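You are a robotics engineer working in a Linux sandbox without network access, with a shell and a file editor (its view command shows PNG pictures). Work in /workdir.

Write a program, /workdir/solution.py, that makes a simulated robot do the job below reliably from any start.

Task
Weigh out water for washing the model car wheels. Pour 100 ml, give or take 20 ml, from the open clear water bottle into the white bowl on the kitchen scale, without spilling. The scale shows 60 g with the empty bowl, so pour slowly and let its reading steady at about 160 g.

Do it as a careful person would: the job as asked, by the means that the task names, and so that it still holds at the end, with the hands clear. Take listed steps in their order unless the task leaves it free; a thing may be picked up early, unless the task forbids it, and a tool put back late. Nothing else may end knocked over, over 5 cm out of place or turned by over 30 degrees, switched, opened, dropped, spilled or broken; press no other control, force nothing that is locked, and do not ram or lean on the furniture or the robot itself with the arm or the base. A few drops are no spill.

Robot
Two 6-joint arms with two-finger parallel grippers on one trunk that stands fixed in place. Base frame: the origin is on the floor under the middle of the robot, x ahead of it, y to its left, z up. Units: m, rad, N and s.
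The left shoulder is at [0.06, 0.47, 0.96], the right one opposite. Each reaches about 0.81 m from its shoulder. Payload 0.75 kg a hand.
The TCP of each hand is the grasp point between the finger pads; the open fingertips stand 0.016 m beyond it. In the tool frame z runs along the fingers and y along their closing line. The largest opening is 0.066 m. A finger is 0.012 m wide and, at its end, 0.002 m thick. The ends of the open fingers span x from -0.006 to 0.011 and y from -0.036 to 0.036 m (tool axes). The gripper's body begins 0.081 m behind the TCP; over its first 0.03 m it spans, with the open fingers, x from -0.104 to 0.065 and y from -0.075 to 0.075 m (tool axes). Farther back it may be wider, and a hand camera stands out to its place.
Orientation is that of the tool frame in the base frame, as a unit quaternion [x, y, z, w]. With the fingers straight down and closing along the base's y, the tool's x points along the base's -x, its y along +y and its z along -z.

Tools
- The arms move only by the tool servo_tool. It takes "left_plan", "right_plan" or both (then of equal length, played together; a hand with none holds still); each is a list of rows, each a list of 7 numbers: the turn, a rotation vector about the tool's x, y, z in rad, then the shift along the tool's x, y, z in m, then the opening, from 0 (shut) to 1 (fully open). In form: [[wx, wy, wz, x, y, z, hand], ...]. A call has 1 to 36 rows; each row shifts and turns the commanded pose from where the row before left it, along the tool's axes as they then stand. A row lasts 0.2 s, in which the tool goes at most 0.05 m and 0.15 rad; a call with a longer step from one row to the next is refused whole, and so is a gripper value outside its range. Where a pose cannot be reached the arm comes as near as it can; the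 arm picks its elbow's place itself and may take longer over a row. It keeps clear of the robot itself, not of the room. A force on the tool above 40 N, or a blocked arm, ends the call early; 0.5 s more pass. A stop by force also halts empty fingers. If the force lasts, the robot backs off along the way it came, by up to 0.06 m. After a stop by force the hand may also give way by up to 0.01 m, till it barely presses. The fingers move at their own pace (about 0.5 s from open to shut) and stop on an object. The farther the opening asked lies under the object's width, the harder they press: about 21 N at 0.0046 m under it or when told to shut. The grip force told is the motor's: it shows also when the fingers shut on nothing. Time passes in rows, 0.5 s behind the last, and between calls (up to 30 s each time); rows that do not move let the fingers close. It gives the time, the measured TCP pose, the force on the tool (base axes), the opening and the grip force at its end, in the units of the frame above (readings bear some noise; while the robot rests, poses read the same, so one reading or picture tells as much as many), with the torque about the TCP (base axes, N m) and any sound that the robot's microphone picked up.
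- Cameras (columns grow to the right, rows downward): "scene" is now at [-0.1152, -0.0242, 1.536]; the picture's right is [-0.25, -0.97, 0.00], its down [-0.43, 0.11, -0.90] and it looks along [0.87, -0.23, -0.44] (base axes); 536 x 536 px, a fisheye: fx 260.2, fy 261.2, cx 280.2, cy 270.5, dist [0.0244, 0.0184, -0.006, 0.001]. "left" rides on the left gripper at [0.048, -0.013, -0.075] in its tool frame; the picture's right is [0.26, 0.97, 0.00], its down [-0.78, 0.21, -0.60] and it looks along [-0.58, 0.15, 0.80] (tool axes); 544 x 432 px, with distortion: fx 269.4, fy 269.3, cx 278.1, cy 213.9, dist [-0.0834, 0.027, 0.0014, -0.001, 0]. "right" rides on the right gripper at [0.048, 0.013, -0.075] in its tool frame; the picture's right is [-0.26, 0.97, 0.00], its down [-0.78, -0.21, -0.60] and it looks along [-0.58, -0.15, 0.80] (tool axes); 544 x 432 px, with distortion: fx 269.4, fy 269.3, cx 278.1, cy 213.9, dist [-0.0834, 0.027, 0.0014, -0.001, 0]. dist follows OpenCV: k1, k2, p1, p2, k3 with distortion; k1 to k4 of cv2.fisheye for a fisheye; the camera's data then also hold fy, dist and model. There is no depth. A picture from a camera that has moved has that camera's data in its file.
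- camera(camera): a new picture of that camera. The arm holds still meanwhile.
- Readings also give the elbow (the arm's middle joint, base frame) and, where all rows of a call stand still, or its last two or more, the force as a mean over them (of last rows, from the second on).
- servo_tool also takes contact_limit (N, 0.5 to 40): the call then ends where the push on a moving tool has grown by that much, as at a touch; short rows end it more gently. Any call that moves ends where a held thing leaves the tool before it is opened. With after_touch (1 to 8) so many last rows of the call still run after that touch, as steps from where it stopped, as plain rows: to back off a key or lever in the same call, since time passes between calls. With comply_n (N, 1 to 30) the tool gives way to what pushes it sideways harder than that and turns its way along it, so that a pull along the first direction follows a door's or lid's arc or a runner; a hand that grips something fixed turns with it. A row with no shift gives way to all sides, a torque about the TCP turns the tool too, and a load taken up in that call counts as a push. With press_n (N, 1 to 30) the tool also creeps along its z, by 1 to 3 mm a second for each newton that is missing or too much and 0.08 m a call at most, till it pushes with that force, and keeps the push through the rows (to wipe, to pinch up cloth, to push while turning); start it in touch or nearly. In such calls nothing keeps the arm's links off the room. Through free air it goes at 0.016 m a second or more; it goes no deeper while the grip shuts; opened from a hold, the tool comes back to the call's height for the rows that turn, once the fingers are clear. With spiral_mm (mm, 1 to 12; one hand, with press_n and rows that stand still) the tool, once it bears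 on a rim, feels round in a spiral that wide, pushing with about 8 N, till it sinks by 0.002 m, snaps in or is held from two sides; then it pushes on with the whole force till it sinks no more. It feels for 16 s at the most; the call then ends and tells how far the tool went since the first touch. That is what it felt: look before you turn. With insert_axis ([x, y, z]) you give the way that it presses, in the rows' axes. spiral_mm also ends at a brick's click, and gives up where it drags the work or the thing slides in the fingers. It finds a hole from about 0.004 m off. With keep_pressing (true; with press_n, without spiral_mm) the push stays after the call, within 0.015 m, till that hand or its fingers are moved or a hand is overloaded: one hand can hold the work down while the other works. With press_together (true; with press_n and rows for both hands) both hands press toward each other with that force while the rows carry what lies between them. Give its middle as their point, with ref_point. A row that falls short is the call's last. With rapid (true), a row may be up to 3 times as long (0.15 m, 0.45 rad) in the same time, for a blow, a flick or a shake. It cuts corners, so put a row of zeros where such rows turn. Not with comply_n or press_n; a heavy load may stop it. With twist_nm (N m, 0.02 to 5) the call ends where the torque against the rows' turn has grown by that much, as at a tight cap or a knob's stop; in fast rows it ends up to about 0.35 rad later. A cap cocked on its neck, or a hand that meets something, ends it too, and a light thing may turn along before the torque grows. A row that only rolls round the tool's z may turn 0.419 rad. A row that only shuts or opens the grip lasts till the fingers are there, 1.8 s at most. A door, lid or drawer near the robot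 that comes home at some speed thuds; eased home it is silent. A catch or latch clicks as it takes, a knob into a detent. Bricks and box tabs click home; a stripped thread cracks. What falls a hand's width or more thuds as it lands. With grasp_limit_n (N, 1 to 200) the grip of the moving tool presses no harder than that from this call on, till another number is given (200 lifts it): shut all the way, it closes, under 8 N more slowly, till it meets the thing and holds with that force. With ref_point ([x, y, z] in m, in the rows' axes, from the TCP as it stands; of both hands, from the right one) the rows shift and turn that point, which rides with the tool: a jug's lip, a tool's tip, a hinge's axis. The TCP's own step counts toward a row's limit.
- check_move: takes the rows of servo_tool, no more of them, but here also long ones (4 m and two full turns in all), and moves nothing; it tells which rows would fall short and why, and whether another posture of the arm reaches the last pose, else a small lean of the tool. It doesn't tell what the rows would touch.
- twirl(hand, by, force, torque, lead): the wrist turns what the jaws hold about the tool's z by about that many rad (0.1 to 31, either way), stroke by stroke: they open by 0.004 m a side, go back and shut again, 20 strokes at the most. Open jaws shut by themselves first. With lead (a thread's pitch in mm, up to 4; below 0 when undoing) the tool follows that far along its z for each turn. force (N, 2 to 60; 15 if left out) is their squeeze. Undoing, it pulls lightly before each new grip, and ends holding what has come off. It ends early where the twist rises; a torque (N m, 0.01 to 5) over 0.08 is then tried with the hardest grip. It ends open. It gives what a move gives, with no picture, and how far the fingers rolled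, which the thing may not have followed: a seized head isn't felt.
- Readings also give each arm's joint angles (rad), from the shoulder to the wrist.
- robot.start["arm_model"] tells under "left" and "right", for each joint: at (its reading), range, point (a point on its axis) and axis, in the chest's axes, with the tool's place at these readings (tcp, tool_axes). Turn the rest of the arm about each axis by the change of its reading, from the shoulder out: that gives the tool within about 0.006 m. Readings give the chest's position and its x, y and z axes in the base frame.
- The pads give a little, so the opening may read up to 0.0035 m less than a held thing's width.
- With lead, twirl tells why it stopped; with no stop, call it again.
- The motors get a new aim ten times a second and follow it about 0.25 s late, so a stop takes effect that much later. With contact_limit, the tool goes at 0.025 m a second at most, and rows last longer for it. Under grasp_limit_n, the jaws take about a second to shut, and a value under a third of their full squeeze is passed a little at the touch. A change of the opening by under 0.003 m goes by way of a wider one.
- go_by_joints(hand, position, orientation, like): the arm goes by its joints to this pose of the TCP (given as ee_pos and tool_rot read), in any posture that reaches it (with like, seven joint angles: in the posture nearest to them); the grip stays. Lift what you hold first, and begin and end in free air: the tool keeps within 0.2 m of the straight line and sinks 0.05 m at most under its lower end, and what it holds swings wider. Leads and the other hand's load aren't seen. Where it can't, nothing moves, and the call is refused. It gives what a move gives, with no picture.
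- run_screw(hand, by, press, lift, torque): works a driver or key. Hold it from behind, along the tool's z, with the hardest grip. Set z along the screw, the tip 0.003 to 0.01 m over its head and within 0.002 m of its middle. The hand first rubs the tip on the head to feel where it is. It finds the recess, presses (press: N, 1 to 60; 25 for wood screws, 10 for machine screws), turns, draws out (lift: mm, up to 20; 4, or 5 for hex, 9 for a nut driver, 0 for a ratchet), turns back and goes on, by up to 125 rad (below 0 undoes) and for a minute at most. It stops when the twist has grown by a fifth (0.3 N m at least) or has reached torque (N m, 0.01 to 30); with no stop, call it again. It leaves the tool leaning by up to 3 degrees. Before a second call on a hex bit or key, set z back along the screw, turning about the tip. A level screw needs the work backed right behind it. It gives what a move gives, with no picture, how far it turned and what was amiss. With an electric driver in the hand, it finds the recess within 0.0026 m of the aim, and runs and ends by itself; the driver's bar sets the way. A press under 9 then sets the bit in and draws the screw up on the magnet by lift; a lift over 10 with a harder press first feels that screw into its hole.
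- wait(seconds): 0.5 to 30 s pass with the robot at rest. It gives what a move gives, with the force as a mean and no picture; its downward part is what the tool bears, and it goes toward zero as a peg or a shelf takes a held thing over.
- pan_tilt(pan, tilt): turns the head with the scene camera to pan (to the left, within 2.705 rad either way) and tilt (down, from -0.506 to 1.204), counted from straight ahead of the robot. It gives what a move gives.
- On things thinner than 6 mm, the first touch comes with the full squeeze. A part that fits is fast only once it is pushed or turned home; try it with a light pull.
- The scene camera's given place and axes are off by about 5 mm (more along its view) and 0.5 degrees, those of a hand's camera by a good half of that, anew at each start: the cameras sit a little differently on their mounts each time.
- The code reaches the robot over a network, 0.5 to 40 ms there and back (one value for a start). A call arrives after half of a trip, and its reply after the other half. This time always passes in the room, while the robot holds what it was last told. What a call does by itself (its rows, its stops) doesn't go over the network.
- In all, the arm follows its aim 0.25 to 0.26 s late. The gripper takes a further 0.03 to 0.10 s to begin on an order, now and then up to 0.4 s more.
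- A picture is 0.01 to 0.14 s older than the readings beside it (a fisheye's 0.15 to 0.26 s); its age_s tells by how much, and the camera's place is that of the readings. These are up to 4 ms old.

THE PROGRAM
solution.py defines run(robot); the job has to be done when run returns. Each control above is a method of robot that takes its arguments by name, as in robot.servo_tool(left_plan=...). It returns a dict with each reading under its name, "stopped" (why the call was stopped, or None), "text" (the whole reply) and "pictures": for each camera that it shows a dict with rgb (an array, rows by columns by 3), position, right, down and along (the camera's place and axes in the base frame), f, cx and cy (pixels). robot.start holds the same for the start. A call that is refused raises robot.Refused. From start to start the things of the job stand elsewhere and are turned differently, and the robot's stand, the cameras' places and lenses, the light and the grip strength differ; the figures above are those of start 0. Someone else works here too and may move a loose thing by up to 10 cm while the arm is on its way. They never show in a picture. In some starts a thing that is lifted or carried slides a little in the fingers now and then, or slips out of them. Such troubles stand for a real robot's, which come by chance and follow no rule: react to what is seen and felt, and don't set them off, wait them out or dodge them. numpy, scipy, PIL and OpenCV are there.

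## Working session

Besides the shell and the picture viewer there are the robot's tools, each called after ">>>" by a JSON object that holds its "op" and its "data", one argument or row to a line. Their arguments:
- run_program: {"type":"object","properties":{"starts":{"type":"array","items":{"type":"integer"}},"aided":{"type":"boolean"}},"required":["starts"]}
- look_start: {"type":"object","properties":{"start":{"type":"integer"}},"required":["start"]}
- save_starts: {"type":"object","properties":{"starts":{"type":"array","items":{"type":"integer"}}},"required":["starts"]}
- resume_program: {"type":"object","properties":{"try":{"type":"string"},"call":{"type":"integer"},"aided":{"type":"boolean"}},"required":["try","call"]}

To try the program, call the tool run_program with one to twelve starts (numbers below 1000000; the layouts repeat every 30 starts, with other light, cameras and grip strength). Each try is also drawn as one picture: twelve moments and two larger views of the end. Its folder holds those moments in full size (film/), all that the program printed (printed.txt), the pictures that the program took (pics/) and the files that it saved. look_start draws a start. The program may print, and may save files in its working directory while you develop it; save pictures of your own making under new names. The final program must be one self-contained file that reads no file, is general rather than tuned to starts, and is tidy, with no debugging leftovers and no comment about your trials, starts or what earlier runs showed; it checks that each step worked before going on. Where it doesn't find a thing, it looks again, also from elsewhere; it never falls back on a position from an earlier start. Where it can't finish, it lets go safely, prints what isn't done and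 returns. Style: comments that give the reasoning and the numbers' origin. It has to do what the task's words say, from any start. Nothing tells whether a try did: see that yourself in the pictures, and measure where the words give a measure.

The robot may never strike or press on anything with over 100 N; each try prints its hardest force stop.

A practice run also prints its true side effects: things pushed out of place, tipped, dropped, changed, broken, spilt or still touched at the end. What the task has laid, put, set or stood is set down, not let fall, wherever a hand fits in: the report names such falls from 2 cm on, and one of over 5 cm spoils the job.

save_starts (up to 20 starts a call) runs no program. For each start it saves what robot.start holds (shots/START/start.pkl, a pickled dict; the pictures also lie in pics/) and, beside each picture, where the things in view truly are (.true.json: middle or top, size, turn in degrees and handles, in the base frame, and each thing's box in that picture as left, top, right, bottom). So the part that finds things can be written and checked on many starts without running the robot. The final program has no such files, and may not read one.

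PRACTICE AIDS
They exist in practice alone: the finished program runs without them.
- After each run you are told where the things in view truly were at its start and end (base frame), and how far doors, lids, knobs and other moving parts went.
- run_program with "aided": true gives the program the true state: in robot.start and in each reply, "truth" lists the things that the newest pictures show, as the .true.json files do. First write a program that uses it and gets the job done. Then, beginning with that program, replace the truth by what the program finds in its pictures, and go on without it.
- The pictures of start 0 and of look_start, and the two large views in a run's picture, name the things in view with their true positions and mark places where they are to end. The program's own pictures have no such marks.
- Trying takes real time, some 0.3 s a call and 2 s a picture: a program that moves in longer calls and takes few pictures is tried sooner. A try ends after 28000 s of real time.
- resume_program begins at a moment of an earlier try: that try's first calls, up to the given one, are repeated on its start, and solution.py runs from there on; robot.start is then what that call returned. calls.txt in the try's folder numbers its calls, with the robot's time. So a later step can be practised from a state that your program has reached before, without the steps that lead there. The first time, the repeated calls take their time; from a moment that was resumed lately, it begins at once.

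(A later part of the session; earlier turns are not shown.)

```bash
cd /workdir/dev; ls -la; cat build.sh; wc -l part1.py part2.py main.py ../solution.py
```

```text
total 35896
drwxr-xr-x 2 agent agent     4096 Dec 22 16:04 .
drwxr-xr-x 7 agent agent     4096 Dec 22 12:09 ..
-rw-r--r-- 1 agent agent     1935 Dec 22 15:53 audit.py
-rw-r--r-- 1 agent agent      172 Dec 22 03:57 build.sh
-rw-r--r-- 1 agent agent     1046 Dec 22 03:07 cam.py
-rw-r--r-- 1 agent agent      621 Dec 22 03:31 data.py
-rw-r--r-- 1 agent agent     1361 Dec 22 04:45 data2.py
-rw-r--r-- 1 agent agent     4906 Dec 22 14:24 dbg.py
-rw-r--r-- 1 agent agent      571 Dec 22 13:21 fin.py
-rw-r--r-- 1 agent agent    48642 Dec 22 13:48 final_073808.py
-rw-r--r-- 1 agent agent    50284 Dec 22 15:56 final_750e47.py
-rw-r--r-- 1 agent agent     8099 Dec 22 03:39 glyph.pkl
-rw-r--r-- 1 agent agent     2107 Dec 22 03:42 glyphs.txt
-rw-r--r-- 1 agent agent     1912 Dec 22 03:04 kin.py
-rw-r--r-- 1 agent agent      988 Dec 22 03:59 lg.py
-rw-r--r-- 1 agent agent    51775 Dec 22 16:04 main.py
-rw-r--r-- 1 agent agent    48232 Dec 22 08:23 main_old.py
-rw-r--r-- 1 agent agent      773 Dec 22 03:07 mont.py
-rw-r--r-- 1 agent agent    23503 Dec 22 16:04 part1.py
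-rw-r--r-- 1 agent agent    21808 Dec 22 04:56 part1_v1.py
-rw-r--r-- 1 agent agent    22689 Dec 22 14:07 part1_v2.py
-rw-r--r-- 1 agent agent    23309 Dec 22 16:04 part1_v3.py
-rw-r--r-- 1 agent agent    28272 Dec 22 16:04 part2.py
-rw-r--r-- 1 agent agent    20451 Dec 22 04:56 part2_v1.py
-rw-r--r-- 1 agent agent    25953 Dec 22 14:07 part2_v2.py
-rw-r--r-- 1 agent agent    26975 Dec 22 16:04 part2_v3.py
-rw-r--r-- 1 agent agent      314 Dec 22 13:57 probe_look.py
-rw-r--r-- 1 agent agent 35995719 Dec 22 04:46 set.pkl
-rw-r--r-- 1 agent agent     1282 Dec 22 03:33 t1.py
-rw-r--r-- 1 agent agent      540 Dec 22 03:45 t10.py
-rw-r--r-- 1 agent agent      727 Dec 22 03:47 t11.py
-rw-r--r-- 1 agent agent     1523 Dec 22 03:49 t12.py
-rw-r--r-- 1 agent agent      938 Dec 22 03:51 t13.py
-rw-r--r-- 1 agent agent      688 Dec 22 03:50 t14.py
-rw-r--r-- 1 agent agent      956 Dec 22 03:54 t15.py
-rw-r--r-- 1 agent agent     1001 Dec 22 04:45 t16.py
-rw-r--r-- 1 agent agent     1222 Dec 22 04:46 t17.py
-rw-r--r-- 1 agent agent     1096 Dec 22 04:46 t18.py
-rw-r--r-- 1 agent agent     1296 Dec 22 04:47 t19.py
-rw-r--r-- 1 agent agent      927 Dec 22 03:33 t2.py
-rw-r--r-- 1 agent agent     1125 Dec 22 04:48 t20.py
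-rw-r--r-- 1 agent agent      638 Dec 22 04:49 t21.py
-rw-r--r-- 1 agent agent      884 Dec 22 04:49 t22.py
-rw-r--r-- 1 agent agent      941 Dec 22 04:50 t23.py
-rw-r--r-- 1 agent agent     1416 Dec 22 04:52 t24.py
-rw-r--r-- 1 agent agent     1587 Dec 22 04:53 t25.py
-rw-r--r-- 1 agent agent      624 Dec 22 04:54 t26.py
-rw-r--r-- 1 agent agent     1830 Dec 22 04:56 t27.py
-rw-r--r-- 1 agent agent     1891 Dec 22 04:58 t28.py
-rw-r--r-- 1 agent agent      543 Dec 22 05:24 t29.py
-rw-r--r-- 1 agent agent     1191 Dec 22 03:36 t3.py
-rw-r--r-- 1 agent agent     1606 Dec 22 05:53 t30.py
-rw-r--r-- 1 agent agent      748 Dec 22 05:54 t31.py
-rw-r--r-- 1 agent agent     1318 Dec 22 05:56 t32.py
-rw-r--r-- 1 agent agent     1313 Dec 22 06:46 t33.py
-rw-r--r-- 1 agent agent      822 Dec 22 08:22 t34.py
-rw-r--r-- 1 agent agent      500 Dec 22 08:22 t35.py
-rw-r--r-- 1 agent agent     2522 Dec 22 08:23 t36.py
-rw-r--r-- 1 agent agent    30443 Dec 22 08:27 t36_main.pkl
-rw-r--r-- 1 agent agent    30443 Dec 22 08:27 t36_main_old.pkl
-rw-r--r-- 1 agent agent        0 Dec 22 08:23 t36a.log
-rw-r--r-- 1 agent agent        0 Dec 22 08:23 t36b.log
-rw-r--r-- 1 agent agent     1080 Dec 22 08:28 t37.py
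-rw-r--r-- 1 agent agent      884 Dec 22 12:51 t38.py
-rw-r--r-- 1 agent agent      956 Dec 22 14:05 t39.py
-rw-r--r-- 1 agent agent      542 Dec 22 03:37 t4.py
-rw-r--r-- 1 agent agent    11764 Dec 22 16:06 t40.log
-rw-r--r-- 1 agent agent     1094 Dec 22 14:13 t40.py
-rw-r--r-- 1 agent agent      867 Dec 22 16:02 t41.py
-rw-r--r-- 1 agent agent     2064 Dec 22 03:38 t5.py
-rw-r--r-- 1 agent agent      907 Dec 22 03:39 t6.py
-rw-r--r-- 1 agent agent     1774 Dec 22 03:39 t7.py
-rw-r--r-- 1 agent agent     1540 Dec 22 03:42 t8.py
-rw-r--r-- 1 agent agent      979 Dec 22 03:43 t9.py
-rw-r--r-- 1 agent agent      804 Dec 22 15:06 tail_1027.py
-rw-r--r-- 1 agent agent      887 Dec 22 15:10 tail_deep.py
-rw-r--r-- 1 agent agent     1162 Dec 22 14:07 tail_holds.py
-rw-r--r-- 1 agent agent      408 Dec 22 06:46 tail_look.py
-rw-r--r-- 1 agent agent      616 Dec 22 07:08 tail_up.py
-rw-r--r-- 1 agent agent     9665 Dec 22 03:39 vis.py
cd /workdir/dev; cat part1.py part2.py > main.py
if [ "$1" = final ]; then cp main.py ../solution.py; else cat main.py dbg.py > ../solution.py; fi
python3 -c "import main"
   481 part1.py
   611 part2.py
  1092 main.py
  1065 ../solution.py
  3249 total
```

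```bash
cd /workdir/dev; cat part1.py
```

```text
"""Pour 100 ml from the water bottle into the bowl on the kitchen scale.

The head camera finds the bowl and the bottle. The right hand takes the bottle
from the side, steered by its own camera, holds it beside the bowl and pours by
rolling the wrist. The left hand's camera checks that the mouth is over the bowl
and reads the scale. Then the bottle goes back to where it stood.

Lengths are in m and angles in rad, in the robot's base frame unless told.
"""
import cv2
import numpy as np
from scipy.spatial.transform import Rotation

# Sizes of the things, measured in hand-camera pictures.
TABLE_Z = 0.800
BODY_R, BOTTLE_H, MOUTH_R = 0.032, 0.213, 0.012
LABEL_LOW, LABEL_HIGH = 0.0618, 0.1115  # its green edges, over the bottle's foot
RING_R, RING_H = 0.0145, 0.198  # the yellow ring under the mouth
RING_RIDGE_R = 0.0138  # the middle of its band, as it shows from the mouth's side
RIM_R, RIM_Z = 0.069, 0.879  # the bowl as it stands on the scale
DISPLAY_Z, DISPLAY_SIZE = 0.818, np.array([0.062, 0.024])

# The hand reaches 0.065 below its TCP, so a grip 0.1 over the foot clears the
# scale (0.021 high) and still lies on the straight part of the bottle.
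GRIP_H = 0.100
BODY_OPENING = 0.059  # as the 0.064 wide body reads in the pads, which give a little
HELD_OPENING = BODY_OPENING - 0.003  # less is shoulder, air, or a hold behind the pads
# Measured by gripping at different places: the shoulder starts so far over the grip, and the
# opening narrows by 1 mm for so many mm up the shoulder, or so many mm deeper in the fingers.
SHOULDER_RISE, UP_PER_NARROWING, DEEP_PER_NARROWING = 0.042, 1.45, 4.4

# Stages of the approach: the gap from the TCP to the bottle's axis, and how far the hand
# may be off sideways and in height before it goes on. The open fingers have only 1 mm
# to spare on each side; at a gap of 0.038 their tips are still 10 mm clear, at 0.025 only 2.
APPROACH = [(0.11, 0.012, 0.02), (0.06, 0.004, 0.01), (0.038, 0.0015, 0.008),
            (0.025, 0.0006, 0.012), (0.012, 0.0008, 0.012), (0.0, 0.003, 0.012)]
SAG = 0.008  # the bottle's weight bends the arm by so much, which the readings do not show
LIFT = SAG + 0.027  # the foot is carried just higher than the scale, so that a slip is harmless
CLEAR_OF_SCALE = 0.15  # from the bowl's middle: the scale's flank 0.09, the body, and 0.03 to spare

EMPTY_GRAMS, GOAL_GRAMS, TOLERANCE_GRAMS = 60, 160, 20
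MOUTH_SHORT = 0.022  # the mouth stays short of the bowl's middle, as the stream arcs forward
DRY_TILT = np.radians(68)  # the bottle is under half full and runs only from about 85 degrees
MAX_TILT = np.radians(104)  # the bottle is empty, and its neck nears the rim

UP = np.array([0.0, 0.0, 1.0])
RIGHT_SHOULDER = np.array([0.06, -0.47, 0.96])
CAMERA_IN_RIGHT_TOOL = np.array([0.048, 0.013, -0.075])
WORKPLACE = np.array([0.6, -0.05])  # middle of what both arms can reach

# The display's digits and its "g", averaged from pictures. Darker marks are more ink.
GLYPH_ART = """
|..:o##o:. |  .:oo:.  | .:oooo:. | .oo##o:..|    .:oo:.|.:o#oo#o:.|  :o##oo. |:o######o:| .:o###o:.| .:o##o:. |           |
|.:#####o:.| .o###o.  |.:o#####:.|.o######o:|   .:###:.|:o###ooo:.| :o#####:.|:o#######:|.:###o##o:|.o######:.|           |
|:o#o::o#o.|.:oo##o.  |:ooo.:o#o:|:o#o::o#o:|  .:o###:.|:o#o..    |.o#o..:o:.|.....:o#o:|.o#o..o#o:|:o#o.:o#o.|   ....... |
|:##:..:#o.|.:::o#:.  |.::. .:#o:|:::  .o#o.|  .o###o:.|:oo:.     |.oo:      |     :o#:.|:o#:  :#o:|:oo.  :oo:| .o##oooo: |
|:##:  :oo:|   .oo:   |     .o#o.|    .:o#:.| .:ooooo: |:o#ooo::. |:oo::::.  |    .o#o. |.ooo::o#o.|:#o.  :#o:|.o##ooo##o.|
|:#o:  :#o:|   .o#:   |    .o##: |   :o##o. | :o:.:#o: |:o######:.|:######o:.|    :#o:  | :o####o. |:oo:.:o#o:|.o#o..:o#o.|
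|:#o.  :#o:|   .o#:   |   .o#o:. |  .:o##o. |.:o..:#o: |::o::oo#o:|:##o:o##o.|   .o#:.  | :o#o##o: |:o##oo###:|:##:  .oo:.|
|o#o.  :#o.|   .oo:   |  .o#o:   |   .::o#o.|:oo..:#o:.| ..  .:#o:|:#o.  :#o:|  .:#o.   |:oo:..o#o.|.:ooooo#o:|:##:  .oo: |
|:#o.  :oo.|   :o#:   | :o#o.    | ..  .o#o.|o##oo###o:|      :oo:|:oo.  :#o:|  .o#:.   |o#o.  :oo:|  ....o#o.|:##:  .oo: |
|:oo:..o#:.|   :o#:   |.o#o:     |:oo. .o#o.|ooooo###o.|:::. .:#o:|:oo: .:#o.|  :##:    |o#o.  :#o.|..:...oo: |:##o..:o#: |
|.o#ooo#o. | .:o##o:..|:##o::::. |o##o::##o.|... .:oo. |:o#o:oo#:.|.ooo::oo: | .:#o.    |:##o::o#:.|:ooo:o#o. |.o##ooo##: |
| :o###o:  |.oo####o:.|o####o#o:.|.:o##ooo. |     :o:. |.:o##oo:. | :o###o:  | .:oo.    |.:o###o:. |.:o##oo.  | :o##oo#o: |
|  .:::.   |.:::::::. |.:::::::. |  .:::.   |     ...  |  .:::.   |  .:::.   |  ...     | ..:::.   | ..::..   |  ....:oo: |
|          |          |          |          |          |          |          |          |          |          | .::..:oo. |
|          |          |          |          |          |          |          |          |          |          |.:o#oooo:  |
|          |          |          |          |          |          |          |          |          |          | .:ooo:.   |
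|          |          |          |          |          |          |          |          |          |          |           |
"""
GLYPH_CELL = {2: 0.00125, 3: 0.00116}  # three digits are shown a little smaller


class Trouble(Exception):
    """A step has not worked and the job cannot go on."""


class Slipped(Exception):
    """The bottle has slid so far in the fingers that it has to be taken anew."""


# ------------------------------------------------------------------ geometry

def unit(v):
    return v / np.linalg.norm(v, axis=-1, keepdims=True)


def turn(rotvec):
    return Rotation.from_rotvec(rotvec).as_matrix()


def turn_onto(a, b):
    """The smallest rotation that takes direction a to direction b."""
    return Rotation.align_vectors([b], [a])[0].as_matrix()


def angle_between(a, b):
    return np.arctan2(np.linalg.norm(np.cross(a, b)), a @ b)


def facing(heading, pitch=0.0):
    """Tool axes with the fingers along a heading, dipped by pitch, the camera below."""
    level = np.array([[0.0, 0.0, 1.0], [0.0, 1.0, 0.0], [-1.0, 0.0, 0.0]])
    return turn([0, 0, heading]) @ turn([0, pitch, 0]) @ level


def heading_from_shoulder(point):
    return np.arctan2(point[1] - RIGHT_SHOULDER[1], point[0] - RIGHT_SHOULDER[0])


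# Poses. At rest, neither hand hides the workplace from the head camera. The postures
# (joint angles) have the elbows up and leave the right wrist free to roll 110 degrees.
HEAD_TILT = 0.7
LEFT_REST = np.array([0.34, 0.24, 1.08]), facing(np.radians(-40), np.radians(80))
RIGHT_REST = np.array([0.44, -0.33, 1.02]), facing(np.radians(20))
LEFT_POSTURE, RIGHT_POSTURE = [0.7, 0.2, 0, 1.3, 0, 1.5, 0], [0.35, 0.2, 0, 2.3, 0, -0.8, 0]
# Places to look from, tried in turn: the camera, the head's pan and the left hand's place.
LOOKOUTS = [("scene", 0.0, LEFT_REST[0]), ("scene", -0.35, LEFT_REST[0] + [-0.04, 0.05, 0]),
            ("left", 0.0, LEFT_REST[0] + [0.05, -0.08, 0]), ("scene", 0.35, LEFT_REST[0]),
            ("left", 0.0, LEFT_REST[0] + [0.03, -0.13, 0])]
# From here, told from the bowl, the left camera has the scale and the tipped bottle's
# mouth between its fingers.
WATCH_PLACE, WATCH_AXES = np.array([-0.19, 0.04, 0.125]), facing(np.radians(-28), np.radians(90))


# ------------------------------------------------------------- model fitting

class View:
    """A picture with its camera model and the colour maps that the fits use."""

    def __init__(self, picture):
        self.picture = picture
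        self.eye = np.array(picture["position"], float)
        axes = np.column_stack([picture["right"], picture["down"], picture["along"]])
        self.axes = Rotation.from_matrix(axes).as_matrix()
        # In logarithms, brightness and colour cast are mere offsets; adding 12 calms
        # the dark grain. The cast shows on white things, whose weakest colour is high,
        # unless they are overexposed.
        log = np.log(picture["rgb"].astype(np.float32) + 12)
        self.exposure = np.median(log)
        sound = log[picture["rgb"].max(2) < 250]
        white = sound[sound.min(1) >= np.percentile(sound.min(1), 80)]
        log -= np.median(white - white.mean(1, keepdims=True), axis=0)
        red, green, blue = np.moveaxis(log, 2, 0)
        self.maps = {
            "colour": log,
            "light": np.exp(green),
            "green": np.clip(green - np.maximum(red, blue), 0, 0.4),
            "pale green": np.clip(green - (red + blue) / 2, -0.02, 0.12),
            "yellow": np.clip(np.minimum(red, green) - blue, 0, 0.8),
        }
        self.blurred = {}

    def project(self, points):
        p, k = self.picture, self.picture["dist"]
        x, y, z = np.moveaxis((points - self.eye) @ self.axes, -1, 0)
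        if p["model"] == "fisheye":
            r = np.hypot(x, y) + 1e-9
            t = np.arctan2(r, z)
            s = t * np.polyval([k[3], k[2], k[1], k[0], 1], t * t) / r
            u, v = x * s, y * s
        else:
            x, y = x / np.maximum(z, 1e-3), y / np.maximum(z, 1e-3)
            r2 = x * x + y * y
            s = np.polyval([k[4], k[1], k[0], 1], r2)
            u = x * s + 2 * k[2] * x * y + k[3] * (r2 + 2 * x * x)
            v = y * s + 2 * k[3] * x * y + k[2] * (r2 + 2 * y * y)
        return np.stack([p["f"] * u + p["cx"], p["fy"] * v + p["cy"]], -1)

    def read(self, name, pixels, blur):
        """A map's values at pixels (tries x points x 2); NaN outside the picture."""
        if (name, blur) not in self.blurred:
            self.blurred[name, blur] = cv2.GaussianBlur(self.maps[name], (0, 0), blur)
        where = np.clip(pixels, -10, 1e4).astype(np.float32)
        return cv2.remap(self.blurred[name, blur], where, None, cv2.INTER_LINEAR,
                         borderMode=cv2.BORDER_CONSTANT, borderValue=(np.nan,) * 4)

    def at(self, name, points, blur):
        return self.read(name, self.project(points), blur)

    def step(self, name, points, along, reach):
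        """Right side minus left side, `reach` px off an edge that runs `along`."""
        on = self.project(points)
        run = unit(self.project(points + 1e-3 * along) - on + 1e-9)
        right = reach * run[..., ::-1] * [-1, 1]
        return np.nan_to_num(self.read(name, on + right, reach / 2)
                             - self.read(name, on - right, reach / 2))

    def edge(self, points, along, reach):
        return np.linalg.norm(self.step("colour", points, along, reach), axis=-1)


def soft(contrast, half):
    """Mean of contrasts that level off, so one glint cannot outvote a whole outline."""
    contrast = np.nan_to_num(contrast)
    return (contrast / (np.abs(contrast) + half)).mean(-1)


def grid(*ranges):
    return np.stack(np.meshgrid(*ranges, indexing="ij"), -1).reshape(-1, len(ranges))


def span(half, step):
    return np.arange(-half, half + step / 2, step)


def peaks(score, tries, apart, count):
    """The best-scoring tries whose places (first two or three numbers) lie apart."""
    scores = np.concatenate([score(tries[i:i + 2000]) for i in range(0, len(tries), 2000)])
    chosen = []
    while len(chosen) < count and np.isfinite(scores.max()):
        chosen.append(tries[np.argmax(scores)])
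        scores[np.linalg.norm(tries[:, :3] - chosen[-1][:3], axis=1) < apart] = -np.inf
    return chosen


def climb(score, centre, spread, rounds=8, count=200):
    """Cross-entropy search for a nearby maximum. Gives the parameters and their score."""
    rng = np.random.default_rng(0)
    best, cov = np.array(centre, float), np.diag(np.square(spread))
    for _ in range(rounds):
        tries = rng.multivariate_normal(centre, cov, count)
        tries[0] = best
        scores = score(tries)
        elite = tries[np.argsort(-scores)[:count // 10]]
        best, centre, cov = elite[0], elite.mean(0), 0.8 * np.cov(elite.T) + 0.2 * cov
    return best, scores.max()


def ranked(fits):
    return sorted(fits, key=lambda fit: -fit[1])


def at_height(places, z):
    return np.concatenate([places[..., :2], np.full(places.shape[:-1] + (1,), z)], -1)


# ---------------------------------------------------------------- perception

def camera_place_in_tool(view):
    """The right camera's true place, from the open fingertips in a tool-frame view, or None.

    The mount is some mm off, more than the room between the bottle and the fingers.
    The outline is each tip's end and the two edges that run back from it.
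    """
    points, along = [], []
    for side in (1, -1):
        a, b = np.array([-0.0019, 0.034 * side, 0.016]), np.array([0.0089, 0.034 * side, 0.016])
        for start, run in ((a, b - a), (a, np.array([-0.0076, 0.0019 * side, -0.025])),
                           (b, np.array([0.0014, 0.017 * side, -0.02]))):
            points += [start + t * run for t in np.linspace(0.1, 0.9, 8)]
            along += [unit(run)] * 8

    def score(reach):
        return lambda shift: soft(view.edge(points - shift[:, None], np.array(along), reach), 0.6)

    steps = span(0.011, 0.001)
    fits = [climb(score(1.2), shift, [0.0007] * 3)
            for shift in peaks(score(3.0), grid(steps, steps, steps), 0.003, 3)]
    shift, quality = ranked(fits)[0]
    return view.eye + shift if quality > 0.45 else None


def bottle_cues(view, middle, axis, reach):
    """How well the label's top, its bottom, its flanks and the yellow ring show.

    `middle` is the point of the axis at grip height; both hold one row per try.
    """
    middle, axis = middle[:, None], axis[:, None]
    to_eye = view.eye - middle
    to_eye = to_eye - axis * (to_eye * axis).sum(-1, keepdims=True)
    front = unit(to_eye)
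    side = np.cross(axis, front)
    graze = np.arccos(np.minimum(BODY_R / np.linalg.norm(to_eye, axis=-1, keepdims=True), 0.9))

    def radial(angle):
        return np.cos(angle) * front + np.sin(angle) * side

    def on(height, radius, angle):
        return middle + (height - GRIP_H) * axis + radius * radial(angle)

    arc = graze * np.linspace(-0.8, 0.8, 17)[:, None]
    top = view.step("green", on(LABEL_HIGH, BODY_R, arc), radial(arc + np.pi / 2), reach)
    low = view.step("green", on(LABEL_LOW, BODY_R, arc), radial(arc - np.pi / 2), reach)
    heights = np.tile(np.linspace(LABEL_LOW + 0.002, LABEL_HIGH - 0.001, 14), 2)[:, None]
    flanks = view.edge(on(heights, BODY_R, graze * np.repeat([-1, 1], 14)[:, None]), axis, reach)
    arc = np.linspace(-1.7, 1.7, 13)[:, None]
    ring = (view.at("yellow", on(RING_H, RING_R, arc), reach / 2)
            - view.at("yellow", on(RING_H + 0.004, RING_R + 0.008, arc), reach / 2))
    return np.stack([soft(top, 0.03), soft(low, 0.06), soft(flanks, 0.3), soft(ring, 0.3)], -1)


def spot_bottle(view):
    """Where an upright bottle may stand, as seen from afar; the likeliest place first."""
    def score(places):
        cues = bottle_cues(view, at_height(places, TABLE_Z + GRIP_H), np.tile(UP, (len(places), 1)), 1.0)
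        # A product, since plain edges are everywhere but green under yellow is not.
        return np.prod(np.clip(cues[:, 1:] + [0.03, 0, 0.03], 0, 1), axis=1)

    steps = span(0.32, 0.004)
    fits = [climb(score, place, [0.003] * 2, 5, 100)
            for place in peaks(score, grid(steps, steps) + WORKPLACE, 0.03, 4)]
    # The bottle scores over 0.016 even with its blank side to the camera, clutter under 0.012.
    return [at_height(place, TABLE_Z + GRIP_H) for place, quality in ranked(fits) if quality > 0.012]


def match_bottle(view, middle, axis, slack, doubt):
    """The (middle, axis) within `slack` of a guess that suits a close view best, and its score.

    `doubt` tells for rows of middles how much else speaks against them.
    """
    frame = turn_onto(UP, axis)

    def axes(x):
        return unit(np.column_stack([x[:, 3:], np.ones(len(x))]) @ frame.T)

    def score(reach):
        return lambda x: bottle_cues(view, x[:, :3], axes(x), reach).sum(1) - doubt(x[:, :3])

    # The label's top line is so thin that a blur of over 4 px would wipe it out.
    steps = span(slack, min(0.005, slack / 6))
    tries = grid(steps, steps, steps, [0], [0]) + [*middle, 0, 0]
    spread = np.array([0.004] * 3 + [0.05] * 2)
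    fits = []
    for x in [[*middle, 0, 0]] + peaks(score(4.0), tries, 0.008, 6):
        x = climb(score(3.0), x, spread, 7)[0]
        fits.append(climb(score(1.5), x, 0.3 * spread, 5))
    # Print on the label can pass for the edge of a smaller one, so try nearer and farther.
    x = ranked(fits)[0][0]
    for far in (0.88, 0.94, 1.06, 1.12):
        place = view.eye + far * (x[:3] - view.eye)
        fits.append(climb(score(1.5), [*place, *x[3:]], 0.7 * spread, 10))
    x, quality = climb(score(1.5), ranked(fits)[0][0], 0.15 * spread, 10)
    return (x[:3], axes(x[None])[0]), quality


def fit_bottle(view, middle, axis, slack, doubt=lambda middles: 0):
    """The bottle's (middle, axis) in a close view, or None unless every cue bears it out."""
    middle, axis = match_bottle(view, middle, axis, slack, doubt)[0]
    cues = bottle_cues(view, middle[None], axis[None], 1.5)[0]
    if (view.eye - middle) @ axis > LABEL_LOW - GRIP_H:
        cues = np.delete(cues, 1)  # the camera looks up, so it may miss an edge below itself
    # A true fit gives 0.2 to 0.7 on each cue; a false one leaves one of them near 0.
    return (middle, axis) if cues.min() > 0.12 and cues.mean() > 0.33 else None


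def bowl_score(view, x, reach):
    """An edge all round the rim, and white inside it. x: rows of centre (3) and slope (2)."""
    angle = np.linspace(0, 2 * np.pi, 48, endpoint=False)
    normal = unit(np.column_stack([x[:, 3:], np.ones(len(x))]))[:, None]
    along = unit(np.cross(normal, np.column_stack([np.cos(angle), np.sin(angle), 0 * angle])))
    radius = RIM_R * np.cross(along, normal)
    rim = view.edge(x[:, None, :3] + radius, along, reach)
    inner = x[:, None, :3] + radius * np.tile([0.88, 0.5, 0.88, 0.2], 12)[:, None]
    colour = np.nan_to_num(view.at("colour", inner, reach / 2))
    warmth = colour[..., 0] - colour[..., 2]  # bowl -0.2 to 0, wood over 0.3, blue paint under -0.5
    white = (np.clip((colour.mean(-1) - view.exposure + 0.6) / 0.5, 0, 1)
             * np.clip((0.15 - warmth) / 0.15, 0, 1) * np.clip((0.4 + warmth) / 0.15, 0, 1))
    return soft(rim, 0.3) * white.mean(1) ** 2


def spot_bowl(view):
    """The middle of the bowl's rim as seen from afar, or None."""
    def score(places):
        return bowl_score(view, np.pad(at_height(places, RIM_Z), ((0, 0), (0, 2))), 1.0)

    steps = span(0.3, 0.005)
    fits = [climb(score, place, [0.003] * 2, 5, 100)
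            for place in peaks(score, grid(steps, steps) + WORKPLACE, 0.02, 4)]
    place, quality = ranked(fits)[0]
    # The bowl scores about 0.55, the scale's round corner 0.33.
    return at_height(place, RIM_Z) if quality > 0.42 else None


def fit_bowl(view, guess):
    """The rim's (centre, normal) in a close view, from its size and shape, or None."""
    def score(reach):
        return lambda x: bowl_score(view, x, reach)

    steps = span(0.12, 0.008)
    tries = grid(steps, steps, span(0.032, 0.008), [0], [0]) + [*guess, 0, 0]
    spread = np.array([0.006] * 3 + [0.05] * 2)
    fits = []
    for x in peaks(score(5.0), tries, 0.015, 6):
        x = climb(score(3.0), x, spread)[0]
        fits.append(climb(score(1.5), x, 0.3 * spread))
    x, quality = ranked(fits)[0]
    return (x[:3], unit(np.array([*x[3:], 1]))) if quality > 0.48 else None


def fit_ring(view, guess, axis, slack):
    """The middle of the yellow ring, seen from the side of the mouth, or None."""
    angle = np.linspace(0, 2 * np.pi, 32, endpoint=False)
    radial = np.column_stack([np.cos(angle), np.sin(angle), 0 * angle]) @ turn_onto(UP, axis).T

    def score(blur):
        def of(centres):
            inner, ring, outer = (view.at("yellow", centres[:, None] + (RING_RIDGE_R + d) * radial, blur)
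                                  for d in (-0.005, 0, 0.005))
            return soft(ring - (inner + outer) / 2, 0.15)
        return of

    steps = span(slack, 0.003)
    fits = [climb(score(0.7), centre, [0.003] * 3)
            for centre in peaks(score(1.5), grid(steps, steps, steps) + guess, 0.015, 3)]
    centre, quality = ranked(fits)[0]
    return centre if quality > 0.25 else None


def load_glyphs():
    rows = [line.split("|")[1:-1] for line in GLYPH_ART.strip().splitlines()]
    return {name: np.array([[" .:o#".index(mark) for mark in row[i]] for row in rows], np.float32)
            for i, name in enumerate("0123456789g")}


GLYPHS = load_glyphs()


def display_points(x, uv):
    """Points on the display. x: rows of place (2), heading, stretch (2) and shear.

    Stretch and shear take up the error in the hand camera's pose.
    """
    cos, sin = np.cos(x[:, 2, None]), np.sin(x[:, 2, None])
    v = uv[:, 1] * (1 + x[:, 4, None])
    u = uv[:, 0] * (1 + x[:, 3, None]) + v * x[:, 5, None]
    return at_height(np.stack([x[:, 0, None] + cos * u - sin * v,
                               x[:, 1, None] + sin * u + cos * v], -1), DISPLAY_Z)


def read_display(view, x):
    """The number shown, and the worst match (correlation) among its signs."""
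    fine, play = 2, 4  # samples per glyph cell; samples by which a sign may be off
    readings = []
    for digits, cell in GLYPH_CELL.items():
        # The text is centred: digits 10 cells wide, a space of 5, a "g" of 11.
        rows, columns = 17 * fine + 2 * play, (10 * digits + 16) * fine + 2 * play
        vu = grid((rows - 1) / 2 - np.arange(rows), np.arange(columns) - (columns - 1) / 2)
        light = view.at("light", display_points(x[None], vu[:, ::-1] * cell / fine), 0.3)
        ink = -np.nan_to_num(light).reshape(rows, columns)
        text, worst = "", 1.0
        for left, names in [(10 * i, "0123456789") for i in range(digits)] + [(10 * digits + 5, "g")]:
            matches = []
            for name in names:
                glyph = cv2.resize(GLYPHS[name], None, fx=fine, fy=fine)
                window = ink[:, left * fine:left * fine + glyph.shape[1] + 2 * play]
                matches.append((cv2.matchTemplate(window, glyph, cv2.TM_CCOEFF_NORMED).max(), name))
            match, name = max(matches)
            text, worst = text + name, min(worst, match)
        readings.append((worst, int(text[:-1])))
    match, grams = max(readings)
    return grams, match


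def find_display(view, bowl):
    """A pale green rectangle near the bowl in which a weight can be read, or None."""
    t = np.linspace(-0.85, 0.85, 8)
    border = np.array([p for k in (-1, 1) for s in t for p in ((s, k), (k, s))])
    outline, outward = border * DISPLAY_SIZE / 2, np.trunc(border)

    def score(margin):
        def of(x):
            inner, outer = (view.at("pale green", display_points(x, outline + d * outward), 0.8)
                            for d in (-margin, margin))
            return soft(inner - outer, 0.08)
        return of

    # The text's top points towards the bowl, give or take 20 degrees.
    steps = span(0.16, 0.005)
    tries = grid(steps, steps, span(0.35, 0.175), [0], [0], [0])
    tries = tries[np.hypot(tries[:, 0], tries[:, 1]) > 0.05]
    tries[:, 2] += np.arctan2(tries[:, 1], tries[:, 0]) + np.pi / 2
    tries[:, :2] += bowl[:2]
    spread = np.array([0.003, 0.003, 0.08, 0.06, 0.06, 0.05])
    fits = []
    for x in peaks(score(0.004), tries, 0.03, 10):
        x = climb(score(0.003), x, spread, 6)[0]
        x = climb(score(0.0015), x, 0.4 * spread, 6)[0]
        fits.append((x, read_display(view, x)[1]))
    x, match = ranked(fits)[0]
    return x if match > 0.7 else None
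```

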